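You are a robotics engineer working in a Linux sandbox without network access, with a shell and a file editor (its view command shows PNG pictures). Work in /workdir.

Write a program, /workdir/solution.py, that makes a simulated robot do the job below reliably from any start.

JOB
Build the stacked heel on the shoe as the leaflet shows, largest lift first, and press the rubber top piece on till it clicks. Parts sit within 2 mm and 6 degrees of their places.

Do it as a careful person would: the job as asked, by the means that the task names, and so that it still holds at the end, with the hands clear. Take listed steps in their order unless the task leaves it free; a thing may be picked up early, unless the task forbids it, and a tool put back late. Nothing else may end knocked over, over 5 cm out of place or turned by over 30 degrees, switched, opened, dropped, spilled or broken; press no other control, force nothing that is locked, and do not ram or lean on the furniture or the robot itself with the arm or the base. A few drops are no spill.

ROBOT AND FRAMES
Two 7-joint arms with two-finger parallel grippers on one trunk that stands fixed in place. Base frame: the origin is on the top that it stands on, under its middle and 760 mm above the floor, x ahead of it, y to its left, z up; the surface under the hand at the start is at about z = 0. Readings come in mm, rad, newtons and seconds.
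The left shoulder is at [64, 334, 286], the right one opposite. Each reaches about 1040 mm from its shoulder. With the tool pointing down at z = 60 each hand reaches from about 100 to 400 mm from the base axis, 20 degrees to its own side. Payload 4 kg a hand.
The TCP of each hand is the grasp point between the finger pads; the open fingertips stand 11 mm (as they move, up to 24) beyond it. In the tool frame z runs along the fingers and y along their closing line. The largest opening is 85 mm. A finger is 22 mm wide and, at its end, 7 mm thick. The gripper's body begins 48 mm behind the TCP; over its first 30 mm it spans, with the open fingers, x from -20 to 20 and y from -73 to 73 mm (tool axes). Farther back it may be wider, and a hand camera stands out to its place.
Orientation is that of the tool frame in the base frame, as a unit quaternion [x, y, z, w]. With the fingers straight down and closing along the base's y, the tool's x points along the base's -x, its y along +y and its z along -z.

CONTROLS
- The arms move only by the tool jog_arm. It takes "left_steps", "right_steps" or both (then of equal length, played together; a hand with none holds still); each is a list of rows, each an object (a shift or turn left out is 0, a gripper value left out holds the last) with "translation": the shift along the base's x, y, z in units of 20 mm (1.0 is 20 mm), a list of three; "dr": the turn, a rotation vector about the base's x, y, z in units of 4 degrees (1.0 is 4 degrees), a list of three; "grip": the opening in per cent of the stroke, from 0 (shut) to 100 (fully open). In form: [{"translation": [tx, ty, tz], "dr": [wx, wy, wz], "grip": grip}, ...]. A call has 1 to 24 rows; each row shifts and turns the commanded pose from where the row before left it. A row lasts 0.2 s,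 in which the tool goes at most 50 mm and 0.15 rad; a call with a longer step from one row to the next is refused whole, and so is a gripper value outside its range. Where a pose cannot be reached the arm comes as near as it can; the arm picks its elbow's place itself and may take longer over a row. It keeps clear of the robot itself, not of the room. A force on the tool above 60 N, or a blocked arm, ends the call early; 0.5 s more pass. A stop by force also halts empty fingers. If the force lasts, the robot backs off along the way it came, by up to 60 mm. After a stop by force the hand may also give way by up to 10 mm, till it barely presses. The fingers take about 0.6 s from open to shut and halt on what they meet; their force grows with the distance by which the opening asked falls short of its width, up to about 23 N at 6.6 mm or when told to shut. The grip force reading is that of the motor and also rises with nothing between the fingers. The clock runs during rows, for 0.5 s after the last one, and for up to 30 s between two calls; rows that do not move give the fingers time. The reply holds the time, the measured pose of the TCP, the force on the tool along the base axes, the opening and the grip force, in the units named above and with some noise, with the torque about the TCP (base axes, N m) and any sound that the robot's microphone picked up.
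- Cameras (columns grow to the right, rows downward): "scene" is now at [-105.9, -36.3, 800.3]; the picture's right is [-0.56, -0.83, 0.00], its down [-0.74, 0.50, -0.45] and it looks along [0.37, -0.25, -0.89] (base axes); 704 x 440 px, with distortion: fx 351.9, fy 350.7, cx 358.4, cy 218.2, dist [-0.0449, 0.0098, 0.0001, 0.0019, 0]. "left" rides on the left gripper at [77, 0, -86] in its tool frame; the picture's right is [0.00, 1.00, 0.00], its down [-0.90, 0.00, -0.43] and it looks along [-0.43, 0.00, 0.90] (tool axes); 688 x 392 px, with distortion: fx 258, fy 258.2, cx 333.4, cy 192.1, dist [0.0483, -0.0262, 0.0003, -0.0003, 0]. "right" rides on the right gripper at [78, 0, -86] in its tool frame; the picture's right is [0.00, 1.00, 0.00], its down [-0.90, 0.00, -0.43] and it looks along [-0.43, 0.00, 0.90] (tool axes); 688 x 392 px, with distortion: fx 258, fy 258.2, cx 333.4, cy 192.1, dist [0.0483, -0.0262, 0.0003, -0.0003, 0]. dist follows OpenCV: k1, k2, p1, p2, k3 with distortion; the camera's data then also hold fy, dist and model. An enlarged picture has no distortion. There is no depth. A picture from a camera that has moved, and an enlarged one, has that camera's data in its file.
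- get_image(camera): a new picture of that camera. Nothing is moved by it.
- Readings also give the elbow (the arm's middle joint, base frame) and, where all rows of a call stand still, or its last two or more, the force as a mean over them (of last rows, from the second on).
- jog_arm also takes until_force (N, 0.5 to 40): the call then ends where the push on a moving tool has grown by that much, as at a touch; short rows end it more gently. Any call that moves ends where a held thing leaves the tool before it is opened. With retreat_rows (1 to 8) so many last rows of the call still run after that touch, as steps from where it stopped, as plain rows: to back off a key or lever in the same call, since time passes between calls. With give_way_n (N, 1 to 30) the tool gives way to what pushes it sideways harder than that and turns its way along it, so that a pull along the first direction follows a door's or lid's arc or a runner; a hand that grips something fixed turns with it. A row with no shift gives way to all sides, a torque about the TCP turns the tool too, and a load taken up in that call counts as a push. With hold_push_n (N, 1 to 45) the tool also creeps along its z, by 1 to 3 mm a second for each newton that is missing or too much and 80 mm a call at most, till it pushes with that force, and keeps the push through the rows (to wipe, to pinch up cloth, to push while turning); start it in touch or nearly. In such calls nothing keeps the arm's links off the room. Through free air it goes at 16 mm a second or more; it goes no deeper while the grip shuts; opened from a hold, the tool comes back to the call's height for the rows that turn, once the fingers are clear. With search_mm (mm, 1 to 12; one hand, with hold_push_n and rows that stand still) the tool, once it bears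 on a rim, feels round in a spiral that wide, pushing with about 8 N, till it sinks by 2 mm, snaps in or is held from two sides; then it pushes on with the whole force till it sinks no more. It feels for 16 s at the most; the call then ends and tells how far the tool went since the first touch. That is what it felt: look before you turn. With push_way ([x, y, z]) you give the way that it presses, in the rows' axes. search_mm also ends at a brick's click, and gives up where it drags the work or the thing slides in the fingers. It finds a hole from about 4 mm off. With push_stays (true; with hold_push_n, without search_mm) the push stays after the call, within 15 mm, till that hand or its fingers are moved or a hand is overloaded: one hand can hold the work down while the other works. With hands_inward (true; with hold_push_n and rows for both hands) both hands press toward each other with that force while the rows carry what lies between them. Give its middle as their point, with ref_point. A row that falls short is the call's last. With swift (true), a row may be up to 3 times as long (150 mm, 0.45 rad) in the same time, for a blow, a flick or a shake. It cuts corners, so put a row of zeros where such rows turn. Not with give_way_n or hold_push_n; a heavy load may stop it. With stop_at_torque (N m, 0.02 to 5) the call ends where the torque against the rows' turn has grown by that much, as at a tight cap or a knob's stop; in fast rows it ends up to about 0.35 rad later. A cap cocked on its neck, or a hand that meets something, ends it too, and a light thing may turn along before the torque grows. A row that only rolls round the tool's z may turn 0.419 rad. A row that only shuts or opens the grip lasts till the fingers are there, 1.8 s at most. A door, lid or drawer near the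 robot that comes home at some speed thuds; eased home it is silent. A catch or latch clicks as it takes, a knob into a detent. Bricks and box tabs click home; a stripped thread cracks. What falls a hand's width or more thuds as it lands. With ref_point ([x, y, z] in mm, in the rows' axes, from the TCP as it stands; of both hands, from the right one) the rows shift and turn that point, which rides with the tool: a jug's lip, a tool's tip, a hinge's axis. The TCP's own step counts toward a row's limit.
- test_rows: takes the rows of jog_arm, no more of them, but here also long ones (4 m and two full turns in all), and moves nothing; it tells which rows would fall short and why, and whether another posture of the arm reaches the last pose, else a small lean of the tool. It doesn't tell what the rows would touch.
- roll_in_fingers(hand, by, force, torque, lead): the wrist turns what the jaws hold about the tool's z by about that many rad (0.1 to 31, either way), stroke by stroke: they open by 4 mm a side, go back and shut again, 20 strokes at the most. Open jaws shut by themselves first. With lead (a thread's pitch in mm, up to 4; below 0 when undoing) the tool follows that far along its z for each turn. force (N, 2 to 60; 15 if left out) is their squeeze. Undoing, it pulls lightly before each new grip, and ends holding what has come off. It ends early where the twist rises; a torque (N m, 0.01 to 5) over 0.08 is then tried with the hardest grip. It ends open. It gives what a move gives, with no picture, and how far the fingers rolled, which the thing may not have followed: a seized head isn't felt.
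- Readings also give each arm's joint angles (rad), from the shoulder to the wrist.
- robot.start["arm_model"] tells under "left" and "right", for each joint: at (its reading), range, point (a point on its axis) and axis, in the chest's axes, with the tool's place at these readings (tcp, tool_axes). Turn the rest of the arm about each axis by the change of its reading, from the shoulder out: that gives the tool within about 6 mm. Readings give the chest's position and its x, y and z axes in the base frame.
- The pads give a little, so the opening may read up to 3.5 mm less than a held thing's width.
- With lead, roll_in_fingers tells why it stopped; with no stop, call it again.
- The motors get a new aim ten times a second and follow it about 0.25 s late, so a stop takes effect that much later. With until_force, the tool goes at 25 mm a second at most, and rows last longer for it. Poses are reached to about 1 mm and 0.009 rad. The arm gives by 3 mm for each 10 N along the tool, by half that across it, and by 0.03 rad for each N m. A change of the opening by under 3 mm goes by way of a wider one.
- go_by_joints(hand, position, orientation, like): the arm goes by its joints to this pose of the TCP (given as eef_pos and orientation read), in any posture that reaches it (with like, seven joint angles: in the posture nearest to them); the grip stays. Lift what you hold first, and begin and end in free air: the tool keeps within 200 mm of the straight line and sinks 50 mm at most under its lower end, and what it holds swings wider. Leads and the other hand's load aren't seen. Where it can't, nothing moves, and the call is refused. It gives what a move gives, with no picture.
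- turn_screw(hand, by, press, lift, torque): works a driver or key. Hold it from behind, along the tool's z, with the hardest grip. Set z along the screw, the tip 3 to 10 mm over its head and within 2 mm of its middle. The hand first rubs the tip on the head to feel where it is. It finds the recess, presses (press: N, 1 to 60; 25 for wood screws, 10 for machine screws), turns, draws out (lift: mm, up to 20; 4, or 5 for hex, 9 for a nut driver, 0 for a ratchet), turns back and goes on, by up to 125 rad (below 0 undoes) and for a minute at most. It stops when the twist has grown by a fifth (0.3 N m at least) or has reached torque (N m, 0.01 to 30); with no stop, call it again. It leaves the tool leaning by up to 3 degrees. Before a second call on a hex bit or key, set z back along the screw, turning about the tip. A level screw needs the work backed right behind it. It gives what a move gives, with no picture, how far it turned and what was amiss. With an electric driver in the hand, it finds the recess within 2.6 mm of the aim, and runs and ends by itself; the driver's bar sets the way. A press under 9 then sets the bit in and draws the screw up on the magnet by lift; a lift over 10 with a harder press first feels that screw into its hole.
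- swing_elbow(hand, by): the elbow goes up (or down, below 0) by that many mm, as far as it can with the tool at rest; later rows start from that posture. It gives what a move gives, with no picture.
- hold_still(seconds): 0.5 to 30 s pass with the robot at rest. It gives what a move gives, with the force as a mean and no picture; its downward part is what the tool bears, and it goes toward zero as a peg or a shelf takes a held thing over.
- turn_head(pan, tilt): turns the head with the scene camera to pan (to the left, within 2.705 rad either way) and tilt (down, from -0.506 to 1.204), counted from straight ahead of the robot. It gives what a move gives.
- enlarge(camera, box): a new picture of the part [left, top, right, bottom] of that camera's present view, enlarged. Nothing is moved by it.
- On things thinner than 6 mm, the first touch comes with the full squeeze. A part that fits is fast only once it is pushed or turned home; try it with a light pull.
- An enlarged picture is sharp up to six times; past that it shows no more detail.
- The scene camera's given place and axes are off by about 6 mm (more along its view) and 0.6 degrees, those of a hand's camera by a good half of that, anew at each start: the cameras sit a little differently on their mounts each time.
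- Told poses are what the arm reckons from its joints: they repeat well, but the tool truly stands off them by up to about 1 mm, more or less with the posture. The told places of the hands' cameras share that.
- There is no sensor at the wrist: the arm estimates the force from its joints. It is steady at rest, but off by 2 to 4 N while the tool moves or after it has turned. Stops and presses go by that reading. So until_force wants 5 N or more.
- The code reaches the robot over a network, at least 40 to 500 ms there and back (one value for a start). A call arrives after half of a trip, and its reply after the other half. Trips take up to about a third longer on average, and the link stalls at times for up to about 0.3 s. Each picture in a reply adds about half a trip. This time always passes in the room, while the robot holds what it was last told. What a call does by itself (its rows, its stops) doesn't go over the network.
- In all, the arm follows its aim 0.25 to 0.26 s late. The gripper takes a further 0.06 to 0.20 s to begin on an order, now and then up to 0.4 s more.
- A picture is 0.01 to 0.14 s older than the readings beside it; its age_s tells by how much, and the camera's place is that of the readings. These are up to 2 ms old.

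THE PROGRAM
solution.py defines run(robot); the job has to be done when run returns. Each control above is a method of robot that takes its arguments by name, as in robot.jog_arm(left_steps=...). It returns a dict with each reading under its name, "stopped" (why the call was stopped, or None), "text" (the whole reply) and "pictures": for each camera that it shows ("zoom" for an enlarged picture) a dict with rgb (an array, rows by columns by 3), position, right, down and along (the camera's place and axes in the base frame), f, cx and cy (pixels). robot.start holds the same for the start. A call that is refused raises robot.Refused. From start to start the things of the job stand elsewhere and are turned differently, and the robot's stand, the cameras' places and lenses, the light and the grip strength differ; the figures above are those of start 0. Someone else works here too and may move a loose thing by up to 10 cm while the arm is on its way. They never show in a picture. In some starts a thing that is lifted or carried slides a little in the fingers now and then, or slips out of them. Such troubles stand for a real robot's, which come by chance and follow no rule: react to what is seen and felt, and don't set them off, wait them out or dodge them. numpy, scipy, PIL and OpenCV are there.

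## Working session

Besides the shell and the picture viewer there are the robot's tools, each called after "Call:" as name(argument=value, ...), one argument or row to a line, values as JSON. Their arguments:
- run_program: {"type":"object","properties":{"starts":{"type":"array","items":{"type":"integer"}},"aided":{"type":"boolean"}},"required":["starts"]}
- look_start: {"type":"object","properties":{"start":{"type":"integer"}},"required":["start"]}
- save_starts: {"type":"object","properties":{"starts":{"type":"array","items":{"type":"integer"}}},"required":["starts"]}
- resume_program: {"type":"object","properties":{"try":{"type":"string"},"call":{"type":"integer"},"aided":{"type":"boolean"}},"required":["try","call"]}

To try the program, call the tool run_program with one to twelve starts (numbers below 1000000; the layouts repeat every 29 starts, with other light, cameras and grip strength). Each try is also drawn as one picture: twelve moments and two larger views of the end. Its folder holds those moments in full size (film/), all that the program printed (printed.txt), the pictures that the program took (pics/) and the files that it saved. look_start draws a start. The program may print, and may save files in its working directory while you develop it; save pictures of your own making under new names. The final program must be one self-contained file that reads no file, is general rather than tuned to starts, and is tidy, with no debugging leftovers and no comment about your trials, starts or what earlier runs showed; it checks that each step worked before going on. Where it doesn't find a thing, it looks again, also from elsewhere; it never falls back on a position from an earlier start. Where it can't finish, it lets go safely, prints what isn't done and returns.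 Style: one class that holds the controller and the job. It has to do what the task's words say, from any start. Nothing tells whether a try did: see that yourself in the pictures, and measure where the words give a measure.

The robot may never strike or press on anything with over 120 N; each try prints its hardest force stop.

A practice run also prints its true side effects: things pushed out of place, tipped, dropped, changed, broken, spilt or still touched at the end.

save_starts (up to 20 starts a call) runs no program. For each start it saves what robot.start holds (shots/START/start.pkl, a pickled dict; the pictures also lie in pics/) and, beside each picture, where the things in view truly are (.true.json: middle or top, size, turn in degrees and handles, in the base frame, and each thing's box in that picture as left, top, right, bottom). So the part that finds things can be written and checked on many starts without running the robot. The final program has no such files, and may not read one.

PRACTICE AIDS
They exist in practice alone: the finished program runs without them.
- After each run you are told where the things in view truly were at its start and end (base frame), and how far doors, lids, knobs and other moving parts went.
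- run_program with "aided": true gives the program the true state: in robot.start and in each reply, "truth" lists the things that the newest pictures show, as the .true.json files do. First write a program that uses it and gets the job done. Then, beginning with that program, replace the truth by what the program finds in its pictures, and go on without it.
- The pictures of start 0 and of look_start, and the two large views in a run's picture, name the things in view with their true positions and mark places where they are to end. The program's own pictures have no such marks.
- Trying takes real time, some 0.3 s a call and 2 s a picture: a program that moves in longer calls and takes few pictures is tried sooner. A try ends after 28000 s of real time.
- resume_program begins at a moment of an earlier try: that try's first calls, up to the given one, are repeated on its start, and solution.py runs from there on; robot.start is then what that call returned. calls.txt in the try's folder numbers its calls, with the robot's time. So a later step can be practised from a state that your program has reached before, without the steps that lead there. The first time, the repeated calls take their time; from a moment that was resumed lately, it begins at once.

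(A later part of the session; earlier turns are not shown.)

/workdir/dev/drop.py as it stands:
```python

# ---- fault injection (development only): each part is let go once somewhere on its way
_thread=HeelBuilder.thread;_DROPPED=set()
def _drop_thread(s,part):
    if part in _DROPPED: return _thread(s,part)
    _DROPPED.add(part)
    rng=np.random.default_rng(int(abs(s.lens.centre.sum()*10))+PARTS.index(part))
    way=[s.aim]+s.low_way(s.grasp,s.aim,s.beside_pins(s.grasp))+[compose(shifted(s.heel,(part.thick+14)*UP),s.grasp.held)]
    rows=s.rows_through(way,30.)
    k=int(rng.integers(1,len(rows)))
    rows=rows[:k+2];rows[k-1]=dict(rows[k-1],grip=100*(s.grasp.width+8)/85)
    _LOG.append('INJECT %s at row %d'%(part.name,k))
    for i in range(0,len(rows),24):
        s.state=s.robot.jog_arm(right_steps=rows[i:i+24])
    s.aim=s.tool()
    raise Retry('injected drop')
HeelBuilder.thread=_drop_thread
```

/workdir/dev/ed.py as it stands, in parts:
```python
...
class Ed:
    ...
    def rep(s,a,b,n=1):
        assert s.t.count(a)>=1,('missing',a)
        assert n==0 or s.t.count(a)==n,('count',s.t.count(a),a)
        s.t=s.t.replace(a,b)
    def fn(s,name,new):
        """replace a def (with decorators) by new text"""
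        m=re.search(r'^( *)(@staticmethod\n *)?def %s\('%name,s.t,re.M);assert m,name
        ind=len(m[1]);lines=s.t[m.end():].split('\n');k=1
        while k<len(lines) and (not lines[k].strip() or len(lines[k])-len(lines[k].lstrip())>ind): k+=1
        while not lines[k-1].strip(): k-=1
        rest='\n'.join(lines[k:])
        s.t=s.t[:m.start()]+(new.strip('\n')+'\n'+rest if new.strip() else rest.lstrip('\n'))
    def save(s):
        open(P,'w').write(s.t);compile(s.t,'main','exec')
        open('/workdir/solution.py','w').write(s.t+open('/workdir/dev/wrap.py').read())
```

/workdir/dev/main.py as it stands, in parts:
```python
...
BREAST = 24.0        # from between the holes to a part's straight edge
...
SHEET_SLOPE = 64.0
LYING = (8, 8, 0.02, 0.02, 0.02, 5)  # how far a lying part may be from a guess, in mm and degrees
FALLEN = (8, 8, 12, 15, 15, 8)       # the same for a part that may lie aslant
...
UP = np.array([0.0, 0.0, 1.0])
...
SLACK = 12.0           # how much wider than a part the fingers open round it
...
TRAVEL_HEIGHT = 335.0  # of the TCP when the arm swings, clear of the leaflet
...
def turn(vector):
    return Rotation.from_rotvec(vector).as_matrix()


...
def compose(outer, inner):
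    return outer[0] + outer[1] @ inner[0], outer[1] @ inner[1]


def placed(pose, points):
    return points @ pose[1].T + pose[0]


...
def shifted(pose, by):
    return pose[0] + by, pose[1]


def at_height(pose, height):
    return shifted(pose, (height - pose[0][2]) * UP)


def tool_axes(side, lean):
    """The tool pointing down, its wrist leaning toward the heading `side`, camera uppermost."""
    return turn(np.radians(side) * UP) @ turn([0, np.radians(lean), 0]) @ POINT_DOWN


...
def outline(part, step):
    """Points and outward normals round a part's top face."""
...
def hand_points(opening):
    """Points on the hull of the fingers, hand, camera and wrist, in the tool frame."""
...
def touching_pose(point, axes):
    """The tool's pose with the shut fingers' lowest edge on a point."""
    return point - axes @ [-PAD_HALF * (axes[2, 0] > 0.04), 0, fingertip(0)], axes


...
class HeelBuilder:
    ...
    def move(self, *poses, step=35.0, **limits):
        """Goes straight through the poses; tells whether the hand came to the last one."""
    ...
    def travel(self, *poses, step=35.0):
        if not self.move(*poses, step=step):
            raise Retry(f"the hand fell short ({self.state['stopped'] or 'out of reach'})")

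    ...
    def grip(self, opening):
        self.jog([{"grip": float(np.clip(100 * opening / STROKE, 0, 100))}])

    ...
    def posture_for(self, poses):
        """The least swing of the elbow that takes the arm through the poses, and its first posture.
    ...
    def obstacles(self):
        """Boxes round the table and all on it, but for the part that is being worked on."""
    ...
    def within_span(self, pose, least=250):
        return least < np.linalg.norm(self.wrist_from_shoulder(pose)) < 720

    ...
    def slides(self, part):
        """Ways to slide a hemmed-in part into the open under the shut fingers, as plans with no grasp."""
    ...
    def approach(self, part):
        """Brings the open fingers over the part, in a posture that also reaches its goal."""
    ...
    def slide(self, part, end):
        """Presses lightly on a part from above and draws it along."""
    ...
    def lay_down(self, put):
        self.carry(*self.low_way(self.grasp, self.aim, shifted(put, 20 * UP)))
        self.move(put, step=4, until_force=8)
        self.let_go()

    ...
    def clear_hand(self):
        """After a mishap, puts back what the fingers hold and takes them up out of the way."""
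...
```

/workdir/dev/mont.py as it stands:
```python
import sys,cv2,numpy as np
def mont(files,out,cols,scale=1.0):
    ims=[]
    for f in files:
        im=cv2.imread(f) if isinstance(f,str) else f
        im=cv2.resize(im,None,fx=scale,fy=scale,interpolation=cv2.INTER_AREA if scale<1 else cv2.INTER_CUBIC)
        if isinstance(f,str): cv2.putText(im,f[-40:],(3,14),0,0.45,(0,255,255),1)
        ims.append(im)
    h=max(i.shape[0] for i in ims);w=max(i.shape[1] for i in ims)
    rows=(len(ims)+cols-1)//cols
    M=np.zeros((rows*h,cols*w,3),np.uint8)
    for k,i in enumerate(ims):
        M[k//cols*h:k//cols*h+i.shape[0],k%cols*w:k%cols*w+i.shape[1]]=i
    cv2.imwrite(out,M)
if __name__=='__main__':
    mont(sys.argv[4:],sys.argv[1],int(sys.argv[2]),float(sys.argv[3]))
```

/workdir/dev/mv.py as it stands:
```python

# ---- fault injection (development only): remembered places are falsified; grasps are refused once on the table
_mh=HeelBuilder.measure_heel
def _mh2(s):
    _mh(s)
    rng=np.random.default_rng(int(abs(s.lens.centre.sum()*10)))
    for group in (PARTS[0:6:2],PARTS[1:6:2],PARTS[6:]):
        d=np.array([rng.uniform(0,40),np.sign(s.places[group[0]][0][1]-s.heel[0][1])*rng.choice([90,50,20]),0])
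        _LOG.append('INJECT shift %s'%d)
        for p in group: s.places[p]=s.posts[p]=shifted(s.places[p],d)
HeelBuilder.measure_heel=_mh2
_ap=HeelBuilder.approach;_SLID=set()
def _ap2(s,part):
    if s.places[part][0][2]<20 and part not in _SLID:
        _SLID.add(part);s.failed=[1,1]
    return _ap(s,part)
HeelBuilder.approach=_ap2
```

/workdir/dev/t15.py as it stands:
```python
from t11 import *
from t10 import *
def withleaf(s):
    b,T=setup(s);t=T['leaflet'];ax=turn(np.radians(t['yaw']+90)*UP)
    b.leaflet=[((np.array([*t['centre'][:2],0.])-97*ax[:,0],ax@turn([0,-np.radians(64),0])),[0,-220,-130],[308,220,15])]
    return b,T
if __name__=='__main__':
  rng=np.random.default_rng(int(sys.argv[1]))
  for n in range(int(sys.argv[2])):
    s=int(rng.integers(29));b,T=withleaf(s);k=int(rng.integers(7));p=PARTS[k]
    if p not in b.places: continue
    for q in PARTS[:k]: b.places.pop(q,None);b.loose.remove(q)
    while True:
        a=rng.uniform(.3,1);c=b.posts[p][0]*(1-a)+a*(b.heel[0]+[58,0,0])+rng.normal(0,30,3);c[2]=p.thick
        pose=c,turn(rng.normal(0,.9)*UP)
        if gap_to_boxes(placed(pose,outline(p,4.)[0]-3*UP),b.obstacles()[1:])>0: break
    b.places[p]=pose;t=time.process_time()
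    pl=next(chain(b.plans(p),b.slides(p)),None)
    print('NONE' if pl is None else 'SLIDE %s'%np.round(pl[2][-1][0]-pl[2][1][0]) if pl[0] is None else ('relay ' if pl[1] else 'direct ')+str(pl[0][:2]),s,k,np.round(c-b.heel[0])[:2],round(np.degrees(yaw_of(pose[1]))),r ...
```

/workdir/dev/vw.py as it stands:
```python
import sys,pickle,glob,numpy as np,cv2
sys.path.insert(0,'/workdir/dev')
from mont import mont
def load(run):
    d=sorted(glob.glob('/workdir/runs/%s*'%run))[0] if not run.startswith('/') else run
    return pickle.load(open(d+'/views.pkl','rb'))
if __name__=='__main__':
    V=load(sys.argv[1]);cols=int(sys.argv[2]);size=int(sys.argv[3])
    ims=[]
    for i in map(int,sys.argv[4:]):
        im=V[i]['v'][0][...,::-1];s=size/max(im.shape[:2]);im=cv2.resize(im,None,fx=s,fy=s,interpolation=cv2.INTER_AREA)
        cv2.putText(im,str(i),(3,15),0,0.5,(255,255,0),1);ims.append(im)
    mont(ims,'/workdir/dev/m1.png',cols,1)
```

Call:
run_program(
  starts=[8,12,15,23],
  aided=true,
)

```text
start 8: the program ran to its end; ended at 1358 s after 710 calls; force stops 0; side effects: none; picture: runs/015_start8/film.png
truly, at the start (base frame, mm): large brown heel lift middle [197.0, -100.0, 23.0], turned -74.0 degrees; large beige heel lift middle [200.0, -634.0, 23.0], turned -78.0 degrees; large red heel lift middle [174.0, -13.0, 23.0], turned -74.0 degrees; small brown heel lift middle [164.0, -458.0, 23.0], turned -78.0 degrees; small beige heel lift middle [225.0, -186.0, 23.0], turned -74.0 degrees; small red heel lift middle [185.0, -546.0, 23.0], turned -78.0 degrees; rubber top piece middle [470.0, -461.0, 24.0], turned -123.0 degrees; leaflet middle [481.0, -63.0, 133.0], turned -101.0 degrees; lift board middle [183.0, -546.0, 10.0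], turned -78.0 degrees
truly, at the end (base frame, mm): large brown heel lift middle [220.0, -330.0, 81.0], turned -89.0 degrees; large beige heel lift middle [221.0, -330.0, 87.0], turned 92.0 degrees; large red heel lift middle [222.0, -330.0, 93.0], turned -88.0 degrees; small brown heel lift middle [223.0, -330.0, 99.0], turned -88.0 degrees; small beige heel lift middle [224.0, -330.0, 105.0], turned -89.0 degrees; small red heel lift middle [226.0, -330.0, 111.0], turned -89.0 degrees; rubber top piece middle [226.0, -330.0, 118.0], turned -90.0 degrees; lift board middle [183.0, -547.0, 10.0], turned -78.0 degrees; felt pad middle [315.0, 385.0, 24.0], turned -90.0 degrees; lift board middle [200.0, -100.0, 10.0], turned -74.0 degrees; thumb nut middle [280.0, 300.0, 8.0], turned -90.0 degrees; tension spring middle [245.0, 385.0, 33.0], turned -90.0 degrees; top piece block middle [469.0, -462.0, 10.0], turned -123.0 degrees; tension disc middle [315.0, 455.0, 24.0], turned -90.0 degrees; peg board middle [280.0, 420.0, 14.0], turned -90.0 degrees; leaflet middle [481.0, -63.0, 133.0], turned -101.0 degrees
Trying again with the large brown lift: it is no longer where it was.
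Trying again with the large brown lift: injected drop.
Trying again with the large brown lift: it is no longer where it was.
Trying again with the large beige lift: injected drop.
Trying again with the large red lift: injected drop.
Trying again with the small brown lift: injected drop.
Trying again with the small beige lift: injected drop.
Trying again with the small beige lift: it does not go onto the pins.
Trying again with the small beige lift: it does not go onto the pins.
Trying again with the small red lift: injected drop.
Trying again with the rubber top piece: injected drop.
The heel is built.

start 12: the program ran to its end; ended at 1413 s after 712 calls; force stops 0; side effects: none; picture: runs/015_start12/film.png
truly, at the start (base frame, mm): large brown heel lift middle [234.0, -67.0, 23.0], turned -61.0 degrees; large beige heel lift middle [179.0, -584.0, 23.0], turned -92.0 degrees; large red heel lift middle [192.0, 13.0, 23.0], turned -61.0 degrees; small brown heel lift middle [188.0, -404.0, 23.0], turned -92.0 degrees; small beige heel lift middle [281.0, -144.0, 23.0], turned -61.0 degrees; small red heel lift middle [187.0, -494.0, 23.0], turned -92.0 degrees; rubber top piece middle [395.0, -415.0, 24.0], turned -116.0 degrees; leaflet middle [496.0, -22.0, 133.0], turned -87.0 degrees; lift board middle [185.0, -494.0, 10.0], turned -92.0 degrees
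truly, at the end (base frame, mm): large brown heel lift middle [170.0, -280.0, 81.0], turned -90.0 degrees; large beige heel lift middle [171.0, -280.0, 87.0], turned 91.0 degrees; large red heel lift middle [173.0, -280.0, 93.0], turned -91.0 degrees; small brown heel lift middle [173.0, -280.0, 99.0], turned -89.0 degrees; small beige heel lift middle [174.0, -280.0, 105.0], turned -89.0 degrees; small red heel lift middle [175.0, -280.0, 111.0], turned -90.0 degrees; rubber top piece middle [176.0, -280.0, 118.0], turned -91.0 degrees; lift board middle [184.0, -495.0, 10.0], turned -92.0 degrees; lift board middle [236.0, -66.0, 10.0], turned -61.0 degrees; top piece block middle [395.0, -413.0, 10.0], turned -116.0 degrees; felt pad middle [265.0, 435.0, 24.0], turned -90.0 degrees; thumb nut middle [230.0, 350.0, 8.0], turned -90.0 degrees; leaflet middle [496.0, -22.0, 133.0], turned -87.0 degrees
Trying again with the large brown lift: it is no longer where it was.
Trying again with the large brown lift: injected drop.
Trying again with the large beige lift: injected drop.
Trying again with the large red lift: injected drop.
Trying again with the small brown lift: it is no longer where it was.
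Trying again with the small brown lift: injected drop.
Trying again with the small beige lift: injected drop.
Trying again with the small red lift: injected drop.
Trying again with the rubber top piece: injected drop.
Trying again with the rubber top piece: the fingers did not close on it.
The heel is built.

start 15: the program ran to its end; ended at 888 s after 495 calls; force stops 0; side effects: none; picture: runs/015_start15/film.png
truly, at the start (base frame, mm): large brown heel lift middle [257.0, -12.0, 23.0], turned -94.0 degrees; large beige heel lift middle [202.0, -590.0, 23.0], turned -89.0 degrees; large red heel lift middle [265.0, 78.0, 23.0], turned -94.0 degrees; small brown heel lift middle [200.0, -410.0, 23.0], turned -89.0 degrees; small beige heel lift middle [254.0, -102.0, 23.0], turned -94.0 degrees; small red heel lift middle [204.0, -500.0, 23.0], turned -89.0 degrees; rubber top piece middle [400.0, -399.0, 24.0], turned -95.0 degrees; leaflet middle [440.0, 27.0, 133.0], turned -89.0 degrees; top piece block middle [399.0, -399.0, 10.0], turned -95.0 degrees; lift board middle [260.0, -12.0, 10.0], turned -94.0 degrees; lift board middle [202.0, -500.0, 10.0], turned -89.0 degrees
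truly, at the end (base frame, mm): large brown heel lift middle [170.0, -280.0, 81.0], turned -89.0 degrees; large beige heel lift middle [171.0, -280.0, 87.0], turned -89.0 degrees; large red heel lift middle [172.0, -280.0, 93.0], turned -89.0 degrees; small brown heel lift middle [173.0, -280.0, 99.0], turned -89.0 degrees; small beige heel lift middle [174.0, -280.0, 105.0], turned -89.0 degrees; small red heel lift middle [175.0, -280.0, 111.0], turned -89.0 degrees; rubber top piece middle [176.0, -280.0, 118.0], turned -90.0 degrees; lift board middle [202.0, -500.0, 10.0], turned -89.0 degrees; leaflet middle [440.0, 27.0, 133.0], turned -89.0 degrees; top piece block middle [401.0, -400.0, 10.0], turned -95.0 degrees; lift board middle [259.0, -11.0, 10.0], turned -94.0 degrees; felt pad middle [265.0, 435.0, 24.0], turned -90.0 degrees; thumb nut middle [230.0, 350.0, 8.0], turned -90.0 degrees
Trying again with the large brown lift: it is no longer where it was.
Trying again with the large brown lift: injected drop.
Trying again with the large beige lift: injected drop.
Trying again with the large red lift: injected drop.
Trying again with the small brown lift: injected drop.
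Trying again with the small beige lift: injected drop.
Trying again with the small red lift: injected drop.
Trying again with the rubber top piece: injected drop.
The heel is built.

start 23: the program ran to its end; ended at 1271 s after 611 calls; force stops 0; side effects: none; picture: runs/015_start23/film.png
truly, at the start (base frame, mm): large brown heel lift middle [205.0, -149.0, 23.0], turned -90.0 degrees; large beige heel lift middle [230.0, -668.0, 23.0], turned -84.0 degrees; large red heel lift middle [207.0, -59.0, 23.0], turned -90.0 degrees; small brown heel lift middle [214.0, -489.0, 23.0], turned -84.0 degrees; small beige heel lift middle [210.0, -239.0, 23.0], turned -90.0 degrees; small red heel lift middle [225.0, -579.0, 23.0], turned -84.0 degrees; rubber top piece middle [445.0, -582.0, 24.0], turned -81.0 degrees; leaflet middle [407.0, -27.0, 133.0], turned -91.0 degrees; top piece block middle [444.0, -582.0, 10.0], turned -81.0 degrees; lift board middle [223.0, -579.0, 10.0], turned -84.0 degrees
truly, at the end (base frame, mm): large brown heel lift middle [220.0, -380.0, 81.0], turned 89.0 degrees; large beige heel lift middle [221.0, -380.0, 87.0], turned -90.0 degrees; large red heel lift middle [222.0, -380.0, 93.0], turned -90.0 degrees; small brown heel lift middle [223.0, -380.0, 99.0], turned 89.0 degrees; small beige heel lift middle [224.0, -380.0, 105.0], turned -90.0 degrees; small red heel lift middle [225.0, -380.0, 111.0], turned -90.0 degrees; rubber top piece middle [226.0, -380.0, 118.0], turned -90.0 degrees; lift board middle [223.0, -579.0, 10.0], turned -84.0 degrees; felt pad middle [315.0, 335.0, 24.0], turned -90.0 degrees; lift board middle [208.0, -150.0, 10.0], turned -90.0 degrees; tension disc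 middle [315.0, 405.0, 24.0], turned -90.0 degrees; tension spring middle [245.0, 335.0, 33.0], turned -90.0 degrees; thumb nut middle [280.0, 250.0, 8.0], turned -90.0 degrees; peg board middle [280.0, 370.0, 14.0], turned -90.0 degrees; tension disc middle [245.0, 405.0, 24.0], turned -90.0 degrees; top piece block middle [443.0, -581.0, 10.0], turned -81.0 degrees
Trying again with the large brown lift: it is no longer where it was.
Trying again with the large brown lift: injected drop.
Trying again with the large beige lift: injected drop.
Trying again with the large red lift: injected drop.
Trying again with the small brown lift: injected drop.
Trying again with the small beige lift: injected drop.
Trying again with the small red lift: injected drop.
Trying again with the rubber top piece: injected drop.
Trying again with the rubber top piece: it is no longer where it was.
The heel is built.
```

```bash
cd /workdir && for s in 8 12 15 23; do grep -E "^  #.*jog_arm|TRUE|^pose_from" runs/015_start$s/log.txt | sed -e 's/ q=\[[^]]*\]//' | awk '/until_force.: 6/{a=$0} /hold_push/{print substr(a,1,100);print substr($0,1,150); getline; print substr($0,1,90)}' | head -9; done; echo; dev/lg 015_start8 "^INJECT small beige" 400 150 | grep -E "^approach|^pose_from|until_force|^measure_hold|raised" | head -40
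```

```text
  #81 jog_arm {'until_force': 6} t=182.6 p=[298.1, -230.3, 32.2] F=[2.4, 0.4, 1.7] w=0.0/18.1 | stop
  #82 jog_arm {'hold_push_n': 7} t=185.4 p=[320.2, -192.0, 32.0] F=[0.5, -2.8, 8.3] w=0.0/17.8
      TRUE large brown heel lift ([314.0, -204.0, 3.0], -90.0, 0)
  #209 jog_arm {'until_force': 6} t=432.9 p=[228.1, -441.5, 35.8] F=[0.6, 2.3, -1.0] w=0.0/22.2 | st
  #210 jog_arm {'hold_push_n': 7} t=437.3 p=[303.2, -485.4, 25.2] F=[-5.7, 4.5, 8.0] w=0.0/22.5
      TRUE large beige heel lift ([219.0, -441.0, 8.0], 47.0, 172)
  #660 jog_arm {'until_force': 6} t=1255.5 p=[384.5, -411.1, 33.7] F=[-0.4, -0.4, 1.5] w=0.0/17.8 | 
  #661 jog_arm {'hold_push_n': 7} t=1260.2 p=[307.4, -455.8, 26.0] F=[4.2, 0.9, 5.6] w=0.0/22.6
      TRUE rubber top piece ([392.0, -407.0, 4.0], -110.0, 0)
  #72 jog_arm {'until_force': 6} t=140.3 p=[223.7, -172.7, 36.3] F=[0.7, -0.6, 1.0] w=0.0/35.2 | sto
  #73 jog_arm {'hold_push_n': 7} t=144.7 p=[137.7, -151.4, 26.3] F=[6.7, -0.5, 8.2] w=0.0/35.5
      TRUE large brown heel lift ([229.0, -176.0, 7.0], -110.0, 9)
  #151 jog_arm {'until_force': 6} t=323.0 p=[244.3, -372.1, 38.9] F=[-0.2, -0.5, 0.5] w=0.0/33.7
  #152 jog_arm {'hold_push_n': 7} t=327.4 p=[288.3, -449.2, 25.1] F=[-0.4, 3.5, 9.0] w=0.0/33.8
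      TRUE large beige heel lift ([238.0, -365.0, 9.0], 146.0, 168)
  #173 jog_arm {'until_force': 6} t=392.3 p=[249.1, -374.6, 36.4] F=[1.0, -0.8, 0.2] w=0.0/31.8 | st
  #174 jog_arm {'hold_push_n': 7} t=396.5 p=[292.0, -449.8, 25.3] F=[-1.0, 4.3, 7.9] w=0.0/31.9
      TRUE large beige heel lift ([239.0, -366.0, 9.0], 148.0, 168)
  #71 jog_arm {'until_force': 6} t=148.0 p=[217.8, -202.5, 35.4] F=[-0.1, 0.6, 1.7] w=0.0/18.6 | sto
  #72 jog_arm {'hold_push_n': 7} t=152.5 p=[140.2, -158.2, 26.1] F=[4.1, -2.2, 7.5] w=0.0/18.1
      TRUE large brown heel lift ([224.0, -207.0, 7.0], -99.0, 8)
  #199 jog_arm {'until_force': 6} t=403.6 p=[252.3, 48.1, 48.8] F=[-1.3, -0.5, 2.0] w=0.0/16.6 | sto
  #200 jog_arm {'hold_push_n': 7} t=407.9 p=[165.1, 49.7, 26.2] F=[3.2, -1.2, 6.6] w=0.0/16.7
      TRUE large red heel lift ([254.0, 47.0, 18.0], -110.0, 17)
  #445 jog_arm {'until_force': 6} t=816.2 p=[365.5, -384.1, 43.6] F=[-0.9, 0.4, 0.7] w=0.0/18.6 | st
  #446 jog_arm {'hold_push_n': 7} t=820.7 p=[301.6, -445.9, 26.0] F=[1.7, 2.1, 5.7] w=0.0/18.2
      TRUE rubber top piece ([372.0, -380.0, 15.0], -92.0, 32)
  #79 jog_arm {'until_force': 6} t=220.3 p=[274.5, -235.8, 31.4] F=[-0.4, 1.2, 1.0] w=0.0/12.2 | sto
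  #80 jog_arm {'hold_push_n': 7} t=225.0 p=[275.2, -143.6, 31.1] F=[-1.0, -2.1, 4.6] w=0.0/16.7
      TRUE large brown heel lift ([275.0, -168.0, 8.0], 96.0, 170)
  #264 jog_arm {'until_force': 6} t=600.2 p=[153.5, -458.4, 36.6] F=[0.6, -2.6, -0.6] w=0.0/17.7 | s
  #265 jog_arm {'hold_push_n': 7} t=604.8 p=[91.1, -520.7, 26.4] F=[3.3, 1.4, 5.2] w=0.0/17.7
      TRUE small brown heel lift ([158.0, -454.0, 8.0], -65.0, 171)
  #454 jog_arm {'until_force': 6} t=962.2 p=[362.0, -494.5, 32.9] F=[-1.1, 0.4, 1.4] w=0.0/12.6 | st
  #455 jog_arm {'hold_push_n': 7} t=965.4 p=[316.3, -495.0, 25.3] F=[-0.5, 1.3, 1.9] w=0.0/18.5
      TRUE rubber top piece ([378.0, -497.0, 4.0], -89.0, 0)

pose_from_two((view117, view118), small beige lift, [275.87, -329.82, 91.46]) -> (<[276.8, -330.3, 92.2] [-0.3, -21.6, 0.1]>, 0.93)
approach(small beige lift) -> ((0, 55)[17.91, 0.0, 14.65], None)
  #399 jog_arm {'until_force': 8} t=808.7 p=[287.9, -330.1, 112.4] F=[-0.7, -0.1, 2.8] w=58.5/0.6
measure_hold(small beige lift) -> <[-4.1, 0.0, 16.3] [-0.0, -0.1, -0.3]>
measure_hold(small beige lift) -> <[-0.3, 0.6, 9.1] [-0.0, -0.2, -0.4]>
measure_hold(small beige lift) -> <[0.7, 0.2, 8.8] [-0.1, -0.3, 0.2]>
measure_hold(small beige lift) -> <[0.0, -0.8, 9.0] [-0.0, -0.3, 0.1]>
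  #411 jog_arm {'until_force': 9} t=823.2 p=[246.7, -331.0, 139.5] F=[1.6, -0.3, 7.8] w=46.8/27.7
measure_hold(small beige lift) -> <[0.0, -0.9, 2.4] [-0.0, 0.4, 0.1]>
measure_hold(small beige lift) -> <[0.0, -0.8, 15.1] [-0.0, -0.0, 0.1]>
measure_hold(small beige lift) -> <[-0.3, 0.6, 9.1] [-0.0, 0.1, 0.1]>
measure_hold(small beige lift) -> <[0.0, -0.7, 9.3] [-0.1, -0.4, -0.4]>
  #419 jog_arm {'until_force': 9} t=831.7 p=[247.2, -330.8, 139.5] F=[-0.9, 0.1, 1.1] w=46.8/27.6 | stopped in row 7 (right hand): the force on the to
measure_hold(small beige lift) -> <[0.6, -0.7, 2.4] [-0.0, -0.0, -0.3]>
measure_hold(small beige lift) -> <[-0.6, 0.3, 14.5] [-0.0, 0.2, -0.3]>
measure_hold(small beige lift) -> <[-0.4, -0.1, 9.6] [-0.0, 0.1, 0.2]>
  #425 jog_arm {'until_force': 9} t=838.6 p=[246.6, -330.1, 139.6] F=[-0.2, -1.2, 2.5] w=46.8/27.4 | stopped in row 8 (right hand): the force on the t
measure_hold(small beige lift) -> <[-0.1, -0.0, 2.4] [-0.0, 0.0, 0.2]>
measure_hold(small beige lift) -> <[0.9, -0.5, 15.6] [-0.0, 0.1, 0.1]>
measure_hold(small beige lift) -> <[-0.5, 0.4, 9.5] [-0.0, 0.1, 0.1]>
measure_hold(small beige lift) -> <[0.3, -0.3, 8.5] [0.0, 0.1, 0.1]>
  #433 jog_arm {'until_force': 9} t=847.3 p=[247.6, -330.3, 139.7] F=[0.8, 0.2, 0.4] w=46.8/27.7 | stopped in row 7 (right hand): the force on the too
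measure_hold(small beige lift) -> <[0.9, -0.3, 2.5] [0.0, 0.3, 0.2]>
measure_hold(small beige lift) -> <[-0.6, -0.4, 14.2] [-0.0, 0.2, -0.3]>
measure_hold(small beige lift) -> <[0.1, -0.1, 8.8] [-0.1, 0.2, 0.2]>
  #439 jog_arm {'until_force': 9} t=854.1 p=[247.0, -330.1, 139.5] F=[-0.5, -1.2, 2.3] w=46.8/27.7 | stopped in row 7 (right hand): the force on the t
measure_hold(small beige lift) -> <[2.2, -0.1, 4.5] [-0.0, 2.2, -0.1]>
measure_hold(small beige lift) -> <[0.2, -0.2, 14.6] [0.4, 0.9, 0.1]>
measure_hold(small beige lift) -> <[0.2, 0.8, 9.4] [0.4, 0.4, 0.2]>
measure_hold(small beige lift) -> <[-0.4, 0.1, 9.3] [0.4, 0.2, -0.3]>
  #447 jog_arm {'until_force': 9} t=862.4 p=[246.7, -330.5, 139.5] F=[-0.6, -0.1, 0.7] w=46.8/27.6 | stopped in row 7 (right hand): the force on the t
measure_hold(small beige lift) -> <[1.8, -0.1, 4.5] [0.4, 2.5, -0.7]>
thread raised Retry('it does not go onto the pins')
  #451 jog_arm {'until_force': 8} t=869.3 p=[287.2, -330.5, 113.6] F=[-0.4, 0.1, 4.6] w=46.8/27.8
pose_from_two((view151, view152), small beige lift, [274.6, -330.6, 96.11]) -> (<[274.3, -330.0, 92.3] [0.2, -20.1, -0.7]>, 0.92)
approach(small beige lift) -> ((0, 55)[17.91, 0.0, 14.65], None)
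  #482 jog_arm {'until_force': 8} t=922.0 p=[284.6, -330.1, 111.0] F=[1.5, 0.6, 0.6] w=58.5/0.0
measure_hold(small beige lift) -> <[-1.2, 0.5, 16.0] [0.1, -0.4, 0.1]>
measure_hold(small beige lift) -> <[-0.1, -0.1, 10.2] [0.1, -1.9, 0.0]>
  #490 jog_arm {'until_force': 9} t=933.7 p=[243.9, -330.3, 139.7] F=[-2.2, -2.3, -0.4] w=46.5/27.3 | stopped in row 8 (right hand): the force on the 
```

```bash
cd /workdir && for s in 8 12 23; do grep -E "^fit_part|^approach|^look_again|^INJECT|^pose_from" runs/015_start$s/log.txt | awk '/^pose_from/{p=$0} /^approach/{n=0;a=$0} /^fit_part/{n++; if(n<=2) f[n]=$0} /^look_again raised/{print substr(p,1,150);print substr(a,1,80);print f[1]; print f[2]; print ""}' | tail -n 5| sed 's/(8, 8, 0.02, 0.02, 0.02, 5)//'; done
```

```text
pose_from_two((view33, view34), large brown lift, [314.41, -203.93, 6.49]) -> (<[318.9, -203.8, 3.6] [-1.0, -0.5, -0.2]>, 1.00)
approach(large brown lift) -> ((0, 10)[9.12, 0.0, 16.6], None)
fit_part((view35), large brown lift, <[318.9, -203.8, 6.6] [-1.0, -0.5, -0.2]>, , 4) -> (<[318.8, -203.8, 6.6] [-1.0, -0.5, -0.3]>, 1.00)
fit_part((view36), large brown lift, <[327.8, -197.8, 6.6] [-1.0, -0.5, -0.3]>, , 4) -> (<[330.3, -199.1, 6.7] [-0.9, -0.7, -11.9]>, 0.35)

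pose_from_two((view83, view84), large red lift, [193.04, 17.34, 17.82]) -> (<[196.1, 16.5, 24.1] [-3.0, 0.5, 28.7]>, 0.90)
approach(small brown lift) -> ((0, 30)[14.7, 0.0, 12.19], None)
fit_part((view98), small brown lift, <[180.5, -394.9, 26.0] [-0.0, 0.0, -2.0]>, , 4) -> (<[179.1, -395.3, 26.0] [-0.0, 0.0, -2.6]>, 0.48)
fit_part((view100), rubber top piece, <[393.2, -412.6, 27.0] [0.0, 0.0, -24.0]>, , 4) -> (<[393.3, -411.9, 27.0] [0.0, -0.0, -26.2]>, 1.00)

pose_from_two((view128, view129), rubber top piece, [376.78, -496.02, 7.0]) -> (<[376.5, -496.8, 5.3] [3.3, -0.0, 0.9]>, 1.00)
approach(rubber top piece) -> ((0, 15)[10.4, 0.0, 18.92], None)
fit_part((view130), rubber top piece, <[376.5, -496.8, 8.2] [3.3, -0.0, 0.9]>, , 4) -> (<[376.6, -496.8, 8.2] [3.3, -0.0, 1.3]>, 1.00)
fit_part((view131), rubber top piece, <[385.6, -505.8, 8.2] [3.3, -0.0, 1.3]>, , 4) -> (<[384.3, -508.0, 8.0] [3.3, -0.2, 4.2]>, 0.16)
```

```bash
cd /workdir/dev && python - <<'EOF'
from vw import *
ims=[]
for r,ix in (('015_start8',(35,36)),('015_start23',(130,131))):
    V=load(r)
    for i in ix:
        im=V[i]['v'][0][...,::-1];s=420/max(im.shape[:2]);ims.append(cv2.resize(im,None,fx=s,fy=s,interpolation=cv2.INTER_AREA))
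mont(ims,'m1.png',4,1)
EOF
grep -B6 -A2 "view36$" ../runs/015_start8/log.txt | cut -c1-200; grep -B3 -A2 "view131$" ../runs/015_start23/log.txt | cut -c1-200
```

```text
  #102 enlarge  view35
fit_part((view35), large brown lift, <[318.9, -203.8, 6.6] [-1.0, -0.5, -0.2]>, (8, 8, 0.02, 0.02, 0.02, 5), 4) -> (<[318.8, -203.8, 6.6] [-1.0, -0.5, -0.3]>, 1.00)
look_again(large brown lift, 55) -> None
  #103 jog_arm  t=229.7 p=[328.0, -203.7, 214.8] F=[-0.7, 1.5, 2.1] w=69.2/0.0 q=[0.4, 0.2, -0.0, 2.0, -0.0, 1.1, 2.8]
  #104 jog_arm  t=231.7 p=[327.1, -203.9, 58.0] F=[-1.0, 0.4, 3.5] w=69.2/0.1 q=[0.3, 0.5, -0.1, 2.2, -0.0, 0.6, 2.7]
      TRUE large brown heel lift ([317.0, -144.0, 3.0], -103.0, 0)
  #105 enlarge  view36
      TRUE large brown heel lift ([317.0, -138.0, 3.0], -103.0, 0)
fit_part((view36), large brown lift, <[327.8, -197.8, 6.6] [-1.0, -0.5, -0.3]>, (8, 8, 0.02, 0.02, 0.02, 5), 4) -> (<[330.3, -199.1, 6.7] [-0.9, -0.7, -11.9]>, 0.35)
  #476 jog_arm  t=1001.5 p=[386.7, -497.8, 214.6] F=[-0.8, -1.7, 0.5] w=53.1/0.0 q=[-0.4, 0.4, 0.0, 1.7, 0.1, 1.3, -2.7]
  #477 jog_arm  t=1003.5 p=[386.5, -498.0, 61.7] F=[-0.3, 0.7, -0.5] w=53.1/0.1 q=[-0.4, 0.7, 0.0, 1.8, 0.1, 0.9, -2.7]
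      TRUE rubber top piece ([372.0, -495.0, 4.0], -89.0, 0)
  #478 enlarge  view131
      TRUE rubber top piece ([314.0, -474.0, 4.0], -84.0, 0)
fit_part((view131), rubber top piece, <[385.6, -505.8, 8.2] [3.3, -0.0, 1.3]>, (8, 8, 0.02, 0.02, 0.02, 5), 4) -> (<[384.3, -508.0, 8.0] [3.3, -0.2, 4.2]>, 0.16)
```

View /workdir/dev/m1.png

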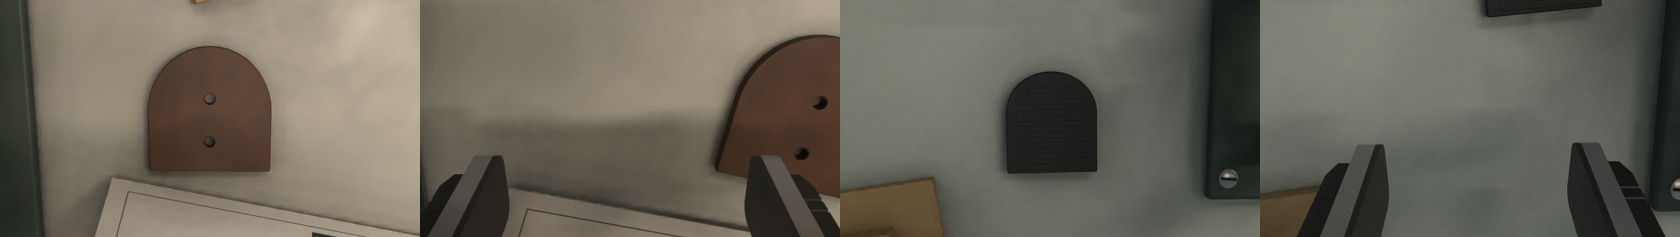

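```bash
cd /workdir/dev && cat > e.py <<'EOF'
from ed import Ed
e=Ed()
e.fn('slides','''
    def pushes(self, part):
        """Ways to push a hemmed-in part into the open with the shut fingers, as plans with no grasp."""
        table, *boxes = self.obstacles()
        rim = placed(self.places[part], outline(part, 2.0)[0] - part.thick / 2 * UP)
        options = []
        for heading, reach in product(range(0, 360, 15), (40, 70)):
            way = turn(np.radians(heading) * UP)[:, 0]
            gaps = [gap_to_boxes(rim + by * way, boxes) for by in np.linspace(0, reach, 8)]
            if min(gaps) < min(gaps[0], 0) - 1.5:
                continue
            span = np.linalg.norm((rim.mean(0) + reach * way - self.joint_points[0])[:2])
            rear = rim[np.argmin(rim @ way)]
            behind = rim.mean(0) + ((rear - rim.mean(0)) @ way - 14) * way
            behind[2] = max(rear[2], 3)
            for quarter, lean in product(range(4), (0, 12, 25, 40)):
                start = touching_pose(behind, tool_axes(heading + 90 * quarter, lean))
                poses = [at_height(start, TRAVEL_HEIGHT)] + [shifted(start, by * way) for by in (0, 25, reach + 8)]
                gap = min(gap_to_boxes(placed(pose, hand_points(0)), boxes) for pose in poses)
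                gap = min(gap, gap_to_boxes(placed(start, hand_points(0)), [box_round(part, self.places[part])]) + 9)
                if gap > 1 and all(self.within_span(pose) for pose in poses):
                    options.append((min(gaps[-1], 40) + 0.3 * min(span, 270) + 2 * min(gap, 12), poses))
        for _, poses in sorted(options, key=first, reverse=True)[:40]:
            swing, joints = self.posture_for(poses)
            if swing < 1.5:
                yield None, poses[-1], poses, joints
''')
e.rep("table, *boxes = self.obstacles()","boxes = self.obstacles()[1:]")
e.rep('''        boxes += [(pose, [BREAST - part.length, -part.width / 2, -part.thick], [BREAST, part.width / 2, 0])
                  for part, pose in self.places.items() if part != self.loose[0]]
        return boxes''','''        return boxes + [box_round(part, pose) for part, pose in self.places.items() if part != self.loose[0]]''')
e.rep('''def gap_to_boxes(points, boxes):''','''def box_round(part, pose):
    return pose, [BREAST - part.length, -part.width / 2, -part.thick], [BREAST, part.width / 2, 0]


def gap_to_boxes(points, boxes):''')
e.rep("self.slides(part)]","self.pushes(part)]")
e.fn('slide','''
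    def push(self, part, start, end):
        del self.places[part]
        self.failed = []
        self.grip(0)
        self.travel(shifted(start, 30 * UP))
        if self.move(start, step=5, until_force=8):
            self.move(end, step=5, until_force=8)
        self.clear_hand()
''')
e.rep('''                return grasp, goal
''','''                return grasp, goal, poses
''')
e.rep('''                grasp, goal = self.approach(part)
                if grasp is None:
                    self.slide(part, goal)''','''                grasp, goal, poses = self.approach(part)
                if grasp is None:
                    self.push(part, poses[1], poses[-1])''')
e.rep("yield None, poses[-1], poses, joints","yield None, None, poses, joints")
e.rep("self.lay_down(compose(goal, grasp.held))","self.lay_down(poses[-1])")
e.rep('''                if self.within_span(put):
''','''                body = placed(shifted(put, 3 * UP), hand_points(grasp.width + SLACK))
                if self.within_span(put) and gap_to_boxes(body[hand_points(0)[:, 2] < -15], boxes) > 0:
''')
e.rep('''        pose, grasps = self.places[part], self.grasps(part, self.places[part])
''','''        pose, boxes = self.places[part], self.obstacles()
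        grasps = self.grasps(part, pose)
''')
e.save()
EOF
python e.py; sed -i 's/b.slides/b.pushes/' t15.py; sed -i "s/'slide'/'pushx'/" wrap.py; (python t15.py 1 40 & python t15.py 2 40; wait) > o.txt 2>&1; grep -c direct o.txt; grep -v -E "direct|relay" o.txt | sort; (python t10.py `seq 0 14` & python t10.py `seq 15 28`; wait) | sed 's/(L[-0-9]*)//g' | grep -E "R|NONE"; sed -i 's/^HeelBuilder.measure_heel=_mh2/#&/' mv.py; cat main.py wrap.py drop.py mv.py > ../solution.py
```

```text
60
NONE 10 3 [-77.   3.] 2 1
NONE 14 4 [112.  75.] 31 1
NONE 23 4 [61. 66.] 4 4
NONE 28 0 [61. 77.] -74 1
SLIDE [ 39. -68.   0.] 16 3 [-27. -86.] 15 4
SLIDE [48.  0.  0.] 28 0 [50. 77.] -23 1
22 [ 225. -430.] 0/25 0/25 0/25 0/20 90/45R 0/25 0/25 9.1
```

Call:
run_program(
  starts=[3,15,19,23],
  aided=true,
)

```text
start 3: the program ran to its end; ended at 836 s after 468 calls; force stops 0; side effects: none; picture: runs/016_start3/film.png
truly, at the start (base frame, mm): large brown heel lift middle [188.0, -130.0, 23.0], turned -116.0 degrees; large beige heel lift middle [221.0, -608.0, 23.0], turned -58.0 degrees; large red heel lift middle [229.0, -50.0, 23.0], turned -116.0 degrees; small brown heel lift middle [126.0, -455.0, 23.0], turned -58.0 degrees; small beige heel lift middle [152.0, -213.0, 23.0], turned -116.0 degrees; small red heel lift middle [176.0, -530.0, 23.0], turned -58.0 degrees; rubber top piece middle [372.0, -557.0, 24.0], turned -115.0 degrees; leaflet middle [451.0, -55.0, 133.0], turned -100.0 degrees; lift board middle [174.0, -531.0, 10.0], turned -58.0 degrees
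truly, at the end (base frame, mm): large brown heel lift middle [220.0, -330.0, 81.0], turned 90.0 degrees; large beige heel lift middle [221.0, -330.0, 87.0], turned -91.0 degrees; large red heel lift middle [222.0, -330.0, 93.0], turned -91.0 degrees; small brown heel lift middle [223.0, -330.0, 99.0], turned -91.0 degrees; small beige heel lift middle [224.0, -330.0, 105.0], turned -88.0 degrees; small red heel lift middle [225.0, -330.0, 111.0], turned -90.0 degrees; rubber top piece middle [226.0, -330.0, 118.0], turned -90.0 degrees; lift board middle [191.0, -131.0, 10.0], turned -116.0 degrees; lift board middle [174.0, -531.0, 10.0], turned -58.0 degrees; felt pad middle [315.0, 385.0, 24.0], turned -90.0 degrees; thumb nut middle [280.0, 300.0, 8.0], turned -90.0 degrees; tension spring middle [245.0, 385.0, 33.0], turned -90.0 degrees; top piece block middle [372.0, -554.0, 10.0], turned -116.0 degrees; tension disc middle [315.0, 455.0, 24.0], turned -90.0 degrees; leaflet middle [451.0, -55.0, 133.0], turned -100.0 degrees; peg board middle [280.0, 420.0, 14.0], turned -90.0 degrees
Trying again with the large brown lift: injected drop.
Trying again with the large beige lift: injected drop.
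Trying again with the large red lift: injected drop.
Trying again with the small brown lift: injected drop.
Trying again with the small beige lift: injected drop.
Trying again with the small red lift: injected drop.
Trying again with the rubber top piece: injected drop.
The heel is built.

start 15: the program ran to its end; ended at 892 s after 471 calls; force stops 0; side effects: none; picture: runs/016_start15/film.png
truly, at the start (base frame, mm): large brown heel lift middle [257.0, -12.0, 23.0], turned -94.0 degrees; large beige heel lift middle [202.0, -590.0, 23.0], turned -89.0 degrees; large red heel lift middle [265.0, 78.0, 23.0], turned -94.0 degrees; small brown heel lift middle [200.0, -410.0, 23.0], turned -89.0 degrees; small beige heel lift middle [254.0, -102.0, 23.0], turned -94.0 degrees; small red heel lift middle [204.0, -500.0, 23.0], turned -89.0 degrees; rubber top piece middle [400.0, -399.0, 24.0], turned -95.0 degrees; leaflet middle [440.0, 27.0, 133.0], turned -89.0 degrees; top piece block middle [399.0, -399.0, 10.0], turned -95.0 degrees; lift board middle [260.0, -12.0, 10.0], turned -94.0 degrees; lift board middle [202.0, -500.0, 10.0], turned -89.0 degrees
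truly, at the end (base frame, mm): large brown heel lift middle [170.0, -280.0, 81.0], turned -91.0 degrees; large beige heel lift middle [171.0, -280.0, 87.0], turned -91.0 degrees; large red heel lift middle [172.0, -280.0, 93.0], turned -89.0 degrees; small brown heel lift middle [173.0, -280.0, 99.0], turned -89.0 degrees; small beige heel lift middle [174.0, -280.0, 105.0], turned -89.0 degrees; small red heel lift middle [175.0, -280.0, 111.0], turned -89.0 degrees; rubber top piece middle [176.0, -280.0, 118.0], turned -91.0 degrees; lift board middle [202.0, -500.0, 10.0], turned -89.0 degrees; leaflet middle [440.0, 27.0, 133.0], turned -89.0 degrees; top piece block middle [403.0, -400.0, 10.0], turned -97.0 degrees; lift board middle [258.0, -12.0, 10.0], turned -93.0 degrees; felt pad middle [265.0, 435.0, 24.0], turned -90.0 degrees; thumb nut middle [230.0, 350.0, 8.0], turned -90.0 degrees
Trying again with the large brown lift: injected drop.
Trying again with the large beige lift: injected drop.
Trying again with the large red lift: injected drop.
Trying again with the small brown lift: injected drop.
Trying again with the small beige lift: injected drop.
Trying again with the small red lift: injected drop.
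Trying again with the rubber top piece: injected drop.
The heel is built.

start 19: the program ran to its end; ended at 954 s after 539 calls; force stops 0; side effects: none; picture: runs/016_start19/film.png
truly, at the start (base frame, mm): large brown heel lift middle [202.0, -176.0, 23.0], turned -108.0 degrees; large beige heel lift middle [133.0, -616.0, 23.0], turned -71.0 degrees; large red heel lift middle [231.0, -91.0, 23.0], turned -108.0 degrees; small brown heel lift middle [77.0, -446.0, 23.0], turned -71.0 degrees; small beige heel lift middle [178.0, -263.0, 23.0], turned -108.0 degrees; small red heel lift middle [108.0, -530.0, 23.0], turned -71.0 degrees; rubber top piece middle [332.0, -612.0, 24.0], turned -127.0 degrees; lift board middle [106.0, -531.0, 10.0], turned -71.0 degrees; leaflet middle [504.0, -211.0, 133.0], turned -95.0 degrees; top piece block middle [331.0, -611.0, 10.0], turned -127.0 degrees
truly, at the end (base frame, mm): large brown heel lift middle [170.0, -380.0, 81.0], turned 91.0 degrees; large beige heel lift middle [171.0, -380.0, 87.0], turned 91.0 degrees; large red heel lift middle [172.0, -380.0, 93.0], turned -89.0 degrees; small brown heel lift middle [173.0, -380.0, 99.0], turned 91.0 degrees; small beige heel lift middle [174.0, -380.0, 105.0], turned -89.0 degrees; small red heel lift middle [175.0, -380.0, 111.0], turned 91.0 degrees; rubber top piece middle [176.0, -380.0, 118.0], turned -91.0 degrees; lift board middle [106.0, -531.0, 10.0], turned -71.0 degrees; lift board middle [207.0, -183.0, 10.0], turned -108.0 degrees; felt pad middle [265.0, 335.0, 24.0], turned -90.0 degrees; tension disc middle [265.0, 405.0, 24.0], turned -90.0 degrees; top piece block middle [330.0, -612.0, 10.0], turned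 -127.0 degrees; tension spring middle [195.0, 335.0, 33.0], turned -90.0 degrees; thumb nut middle [230.0, 250.0, 8.0], turned -90.0 degrees; leaflet middle [469.0, 580.0, 133.0], turned -90.0 degrees; leaflet middle [504.0, -211.0, 133.0], turned -95.0 degrees
Trying again with the large brown lift: injected drop.
Trying again with the large beige lift: injected drop.
Trying again with the large beige lift: it slipped out of the fingers.
Trying again with the large red lift: injected drop.
Trying again with the small brown lift: injected drop.
Trying again with the small beige lift: injected drop.
Trying again with the small red lift: injected drop.
Trying again with the rubber top piece: injected drop.
The heel is built.

start 23: the program ran to its end; ended at 724 s after 279 calls; force stops 0; side effects: none; picture: runs/016_start23/film.png
truly, at the start (base frame, mm): large brown heel lift middle [205.0, -149.0, 23.0], turned -90.0 degrees; large beige heel lift middle [230.0, -668.0, 23.0], turned -84.0 degrees; large red heel lift middle [207.0, -59.0, 23.0], turned -90.0 degrees; small brown heel lift middle [214.0, -489.0, 23.0], turned -84.0 degrees; small beige heel lift middle [210.0, -239.0, 23.0], turned -90.0 degrees; small red heel lift middle [225.0, -579.0, 23.0], turned -84.0 degrees; rubber top piece middle [445.0, -582.0, 24.0], turned -81.0 degrees; leaflet middle [407.0, -27.0, 133.0], turned -91.0 degrees; top piece block middle [444.0, -582.0, 10.0], turned -81.0 degrees; lift board middle [223.0, -579.0, 10.0], turned -84.0 degrees
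truly, at the end (base frame, mm): large brown heel lift middle [220.0, -380.0, 81.0], turned 90.0 degrees; large beige heel lift middle [221.0, -380.0, 87.0], turned 90.0 degrees; large red heel lift middle [222.0, -380.0, 93.0], turned -90.0 degrees; small brown heel lift middle [223.0, -565.0, 29.0], turned -104.0 degrees; small beige heel lift middle [210.0, -239.0, 23.0], turned -90.0 degrees; small red heel lift middle [225.0, -580.0, 23.0], turned -83.0 degrees; rubber top piece middle [445.0, -582.0, 24.0], turned -81.0 degrees; leaflet middle [407.0, -27.0, 133.0], turned -91.0 degrees; lift board middle [208.0, -149.0, 10.0], turned -90.0 degrees; felt pad middle [315.0, 335.0, 24.0], turned -90.0 degrees; tension disc middle [315.0, 405.0, 24.0], turned -90.0 degrees; tension spring middle [245.0, 335.0, 33.0], turned -90.0 degrees; thumb nut middle [280.0, 250.0, 8.0], turned -90.0 degrees; peg board middle [280.0, 370.0, 14.0], turned -90.0 degrees; tension disc middle [245.0, 405.0, 24.0], turned -90.0 degrees; leaflet middle [519.0, 580.0, 133.0], turned -90.0 degrees
Trying again with the large brown lift: injected drop.
Trying again with the large beige lift: injected drop.
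Trying again with the large red lift: injected drop.
Trying again with the small brown lift: injected drop.
Not done: small brown lift, small beige lift, small red lift, rubber top piece (the small brown lift is not to be seen).
```

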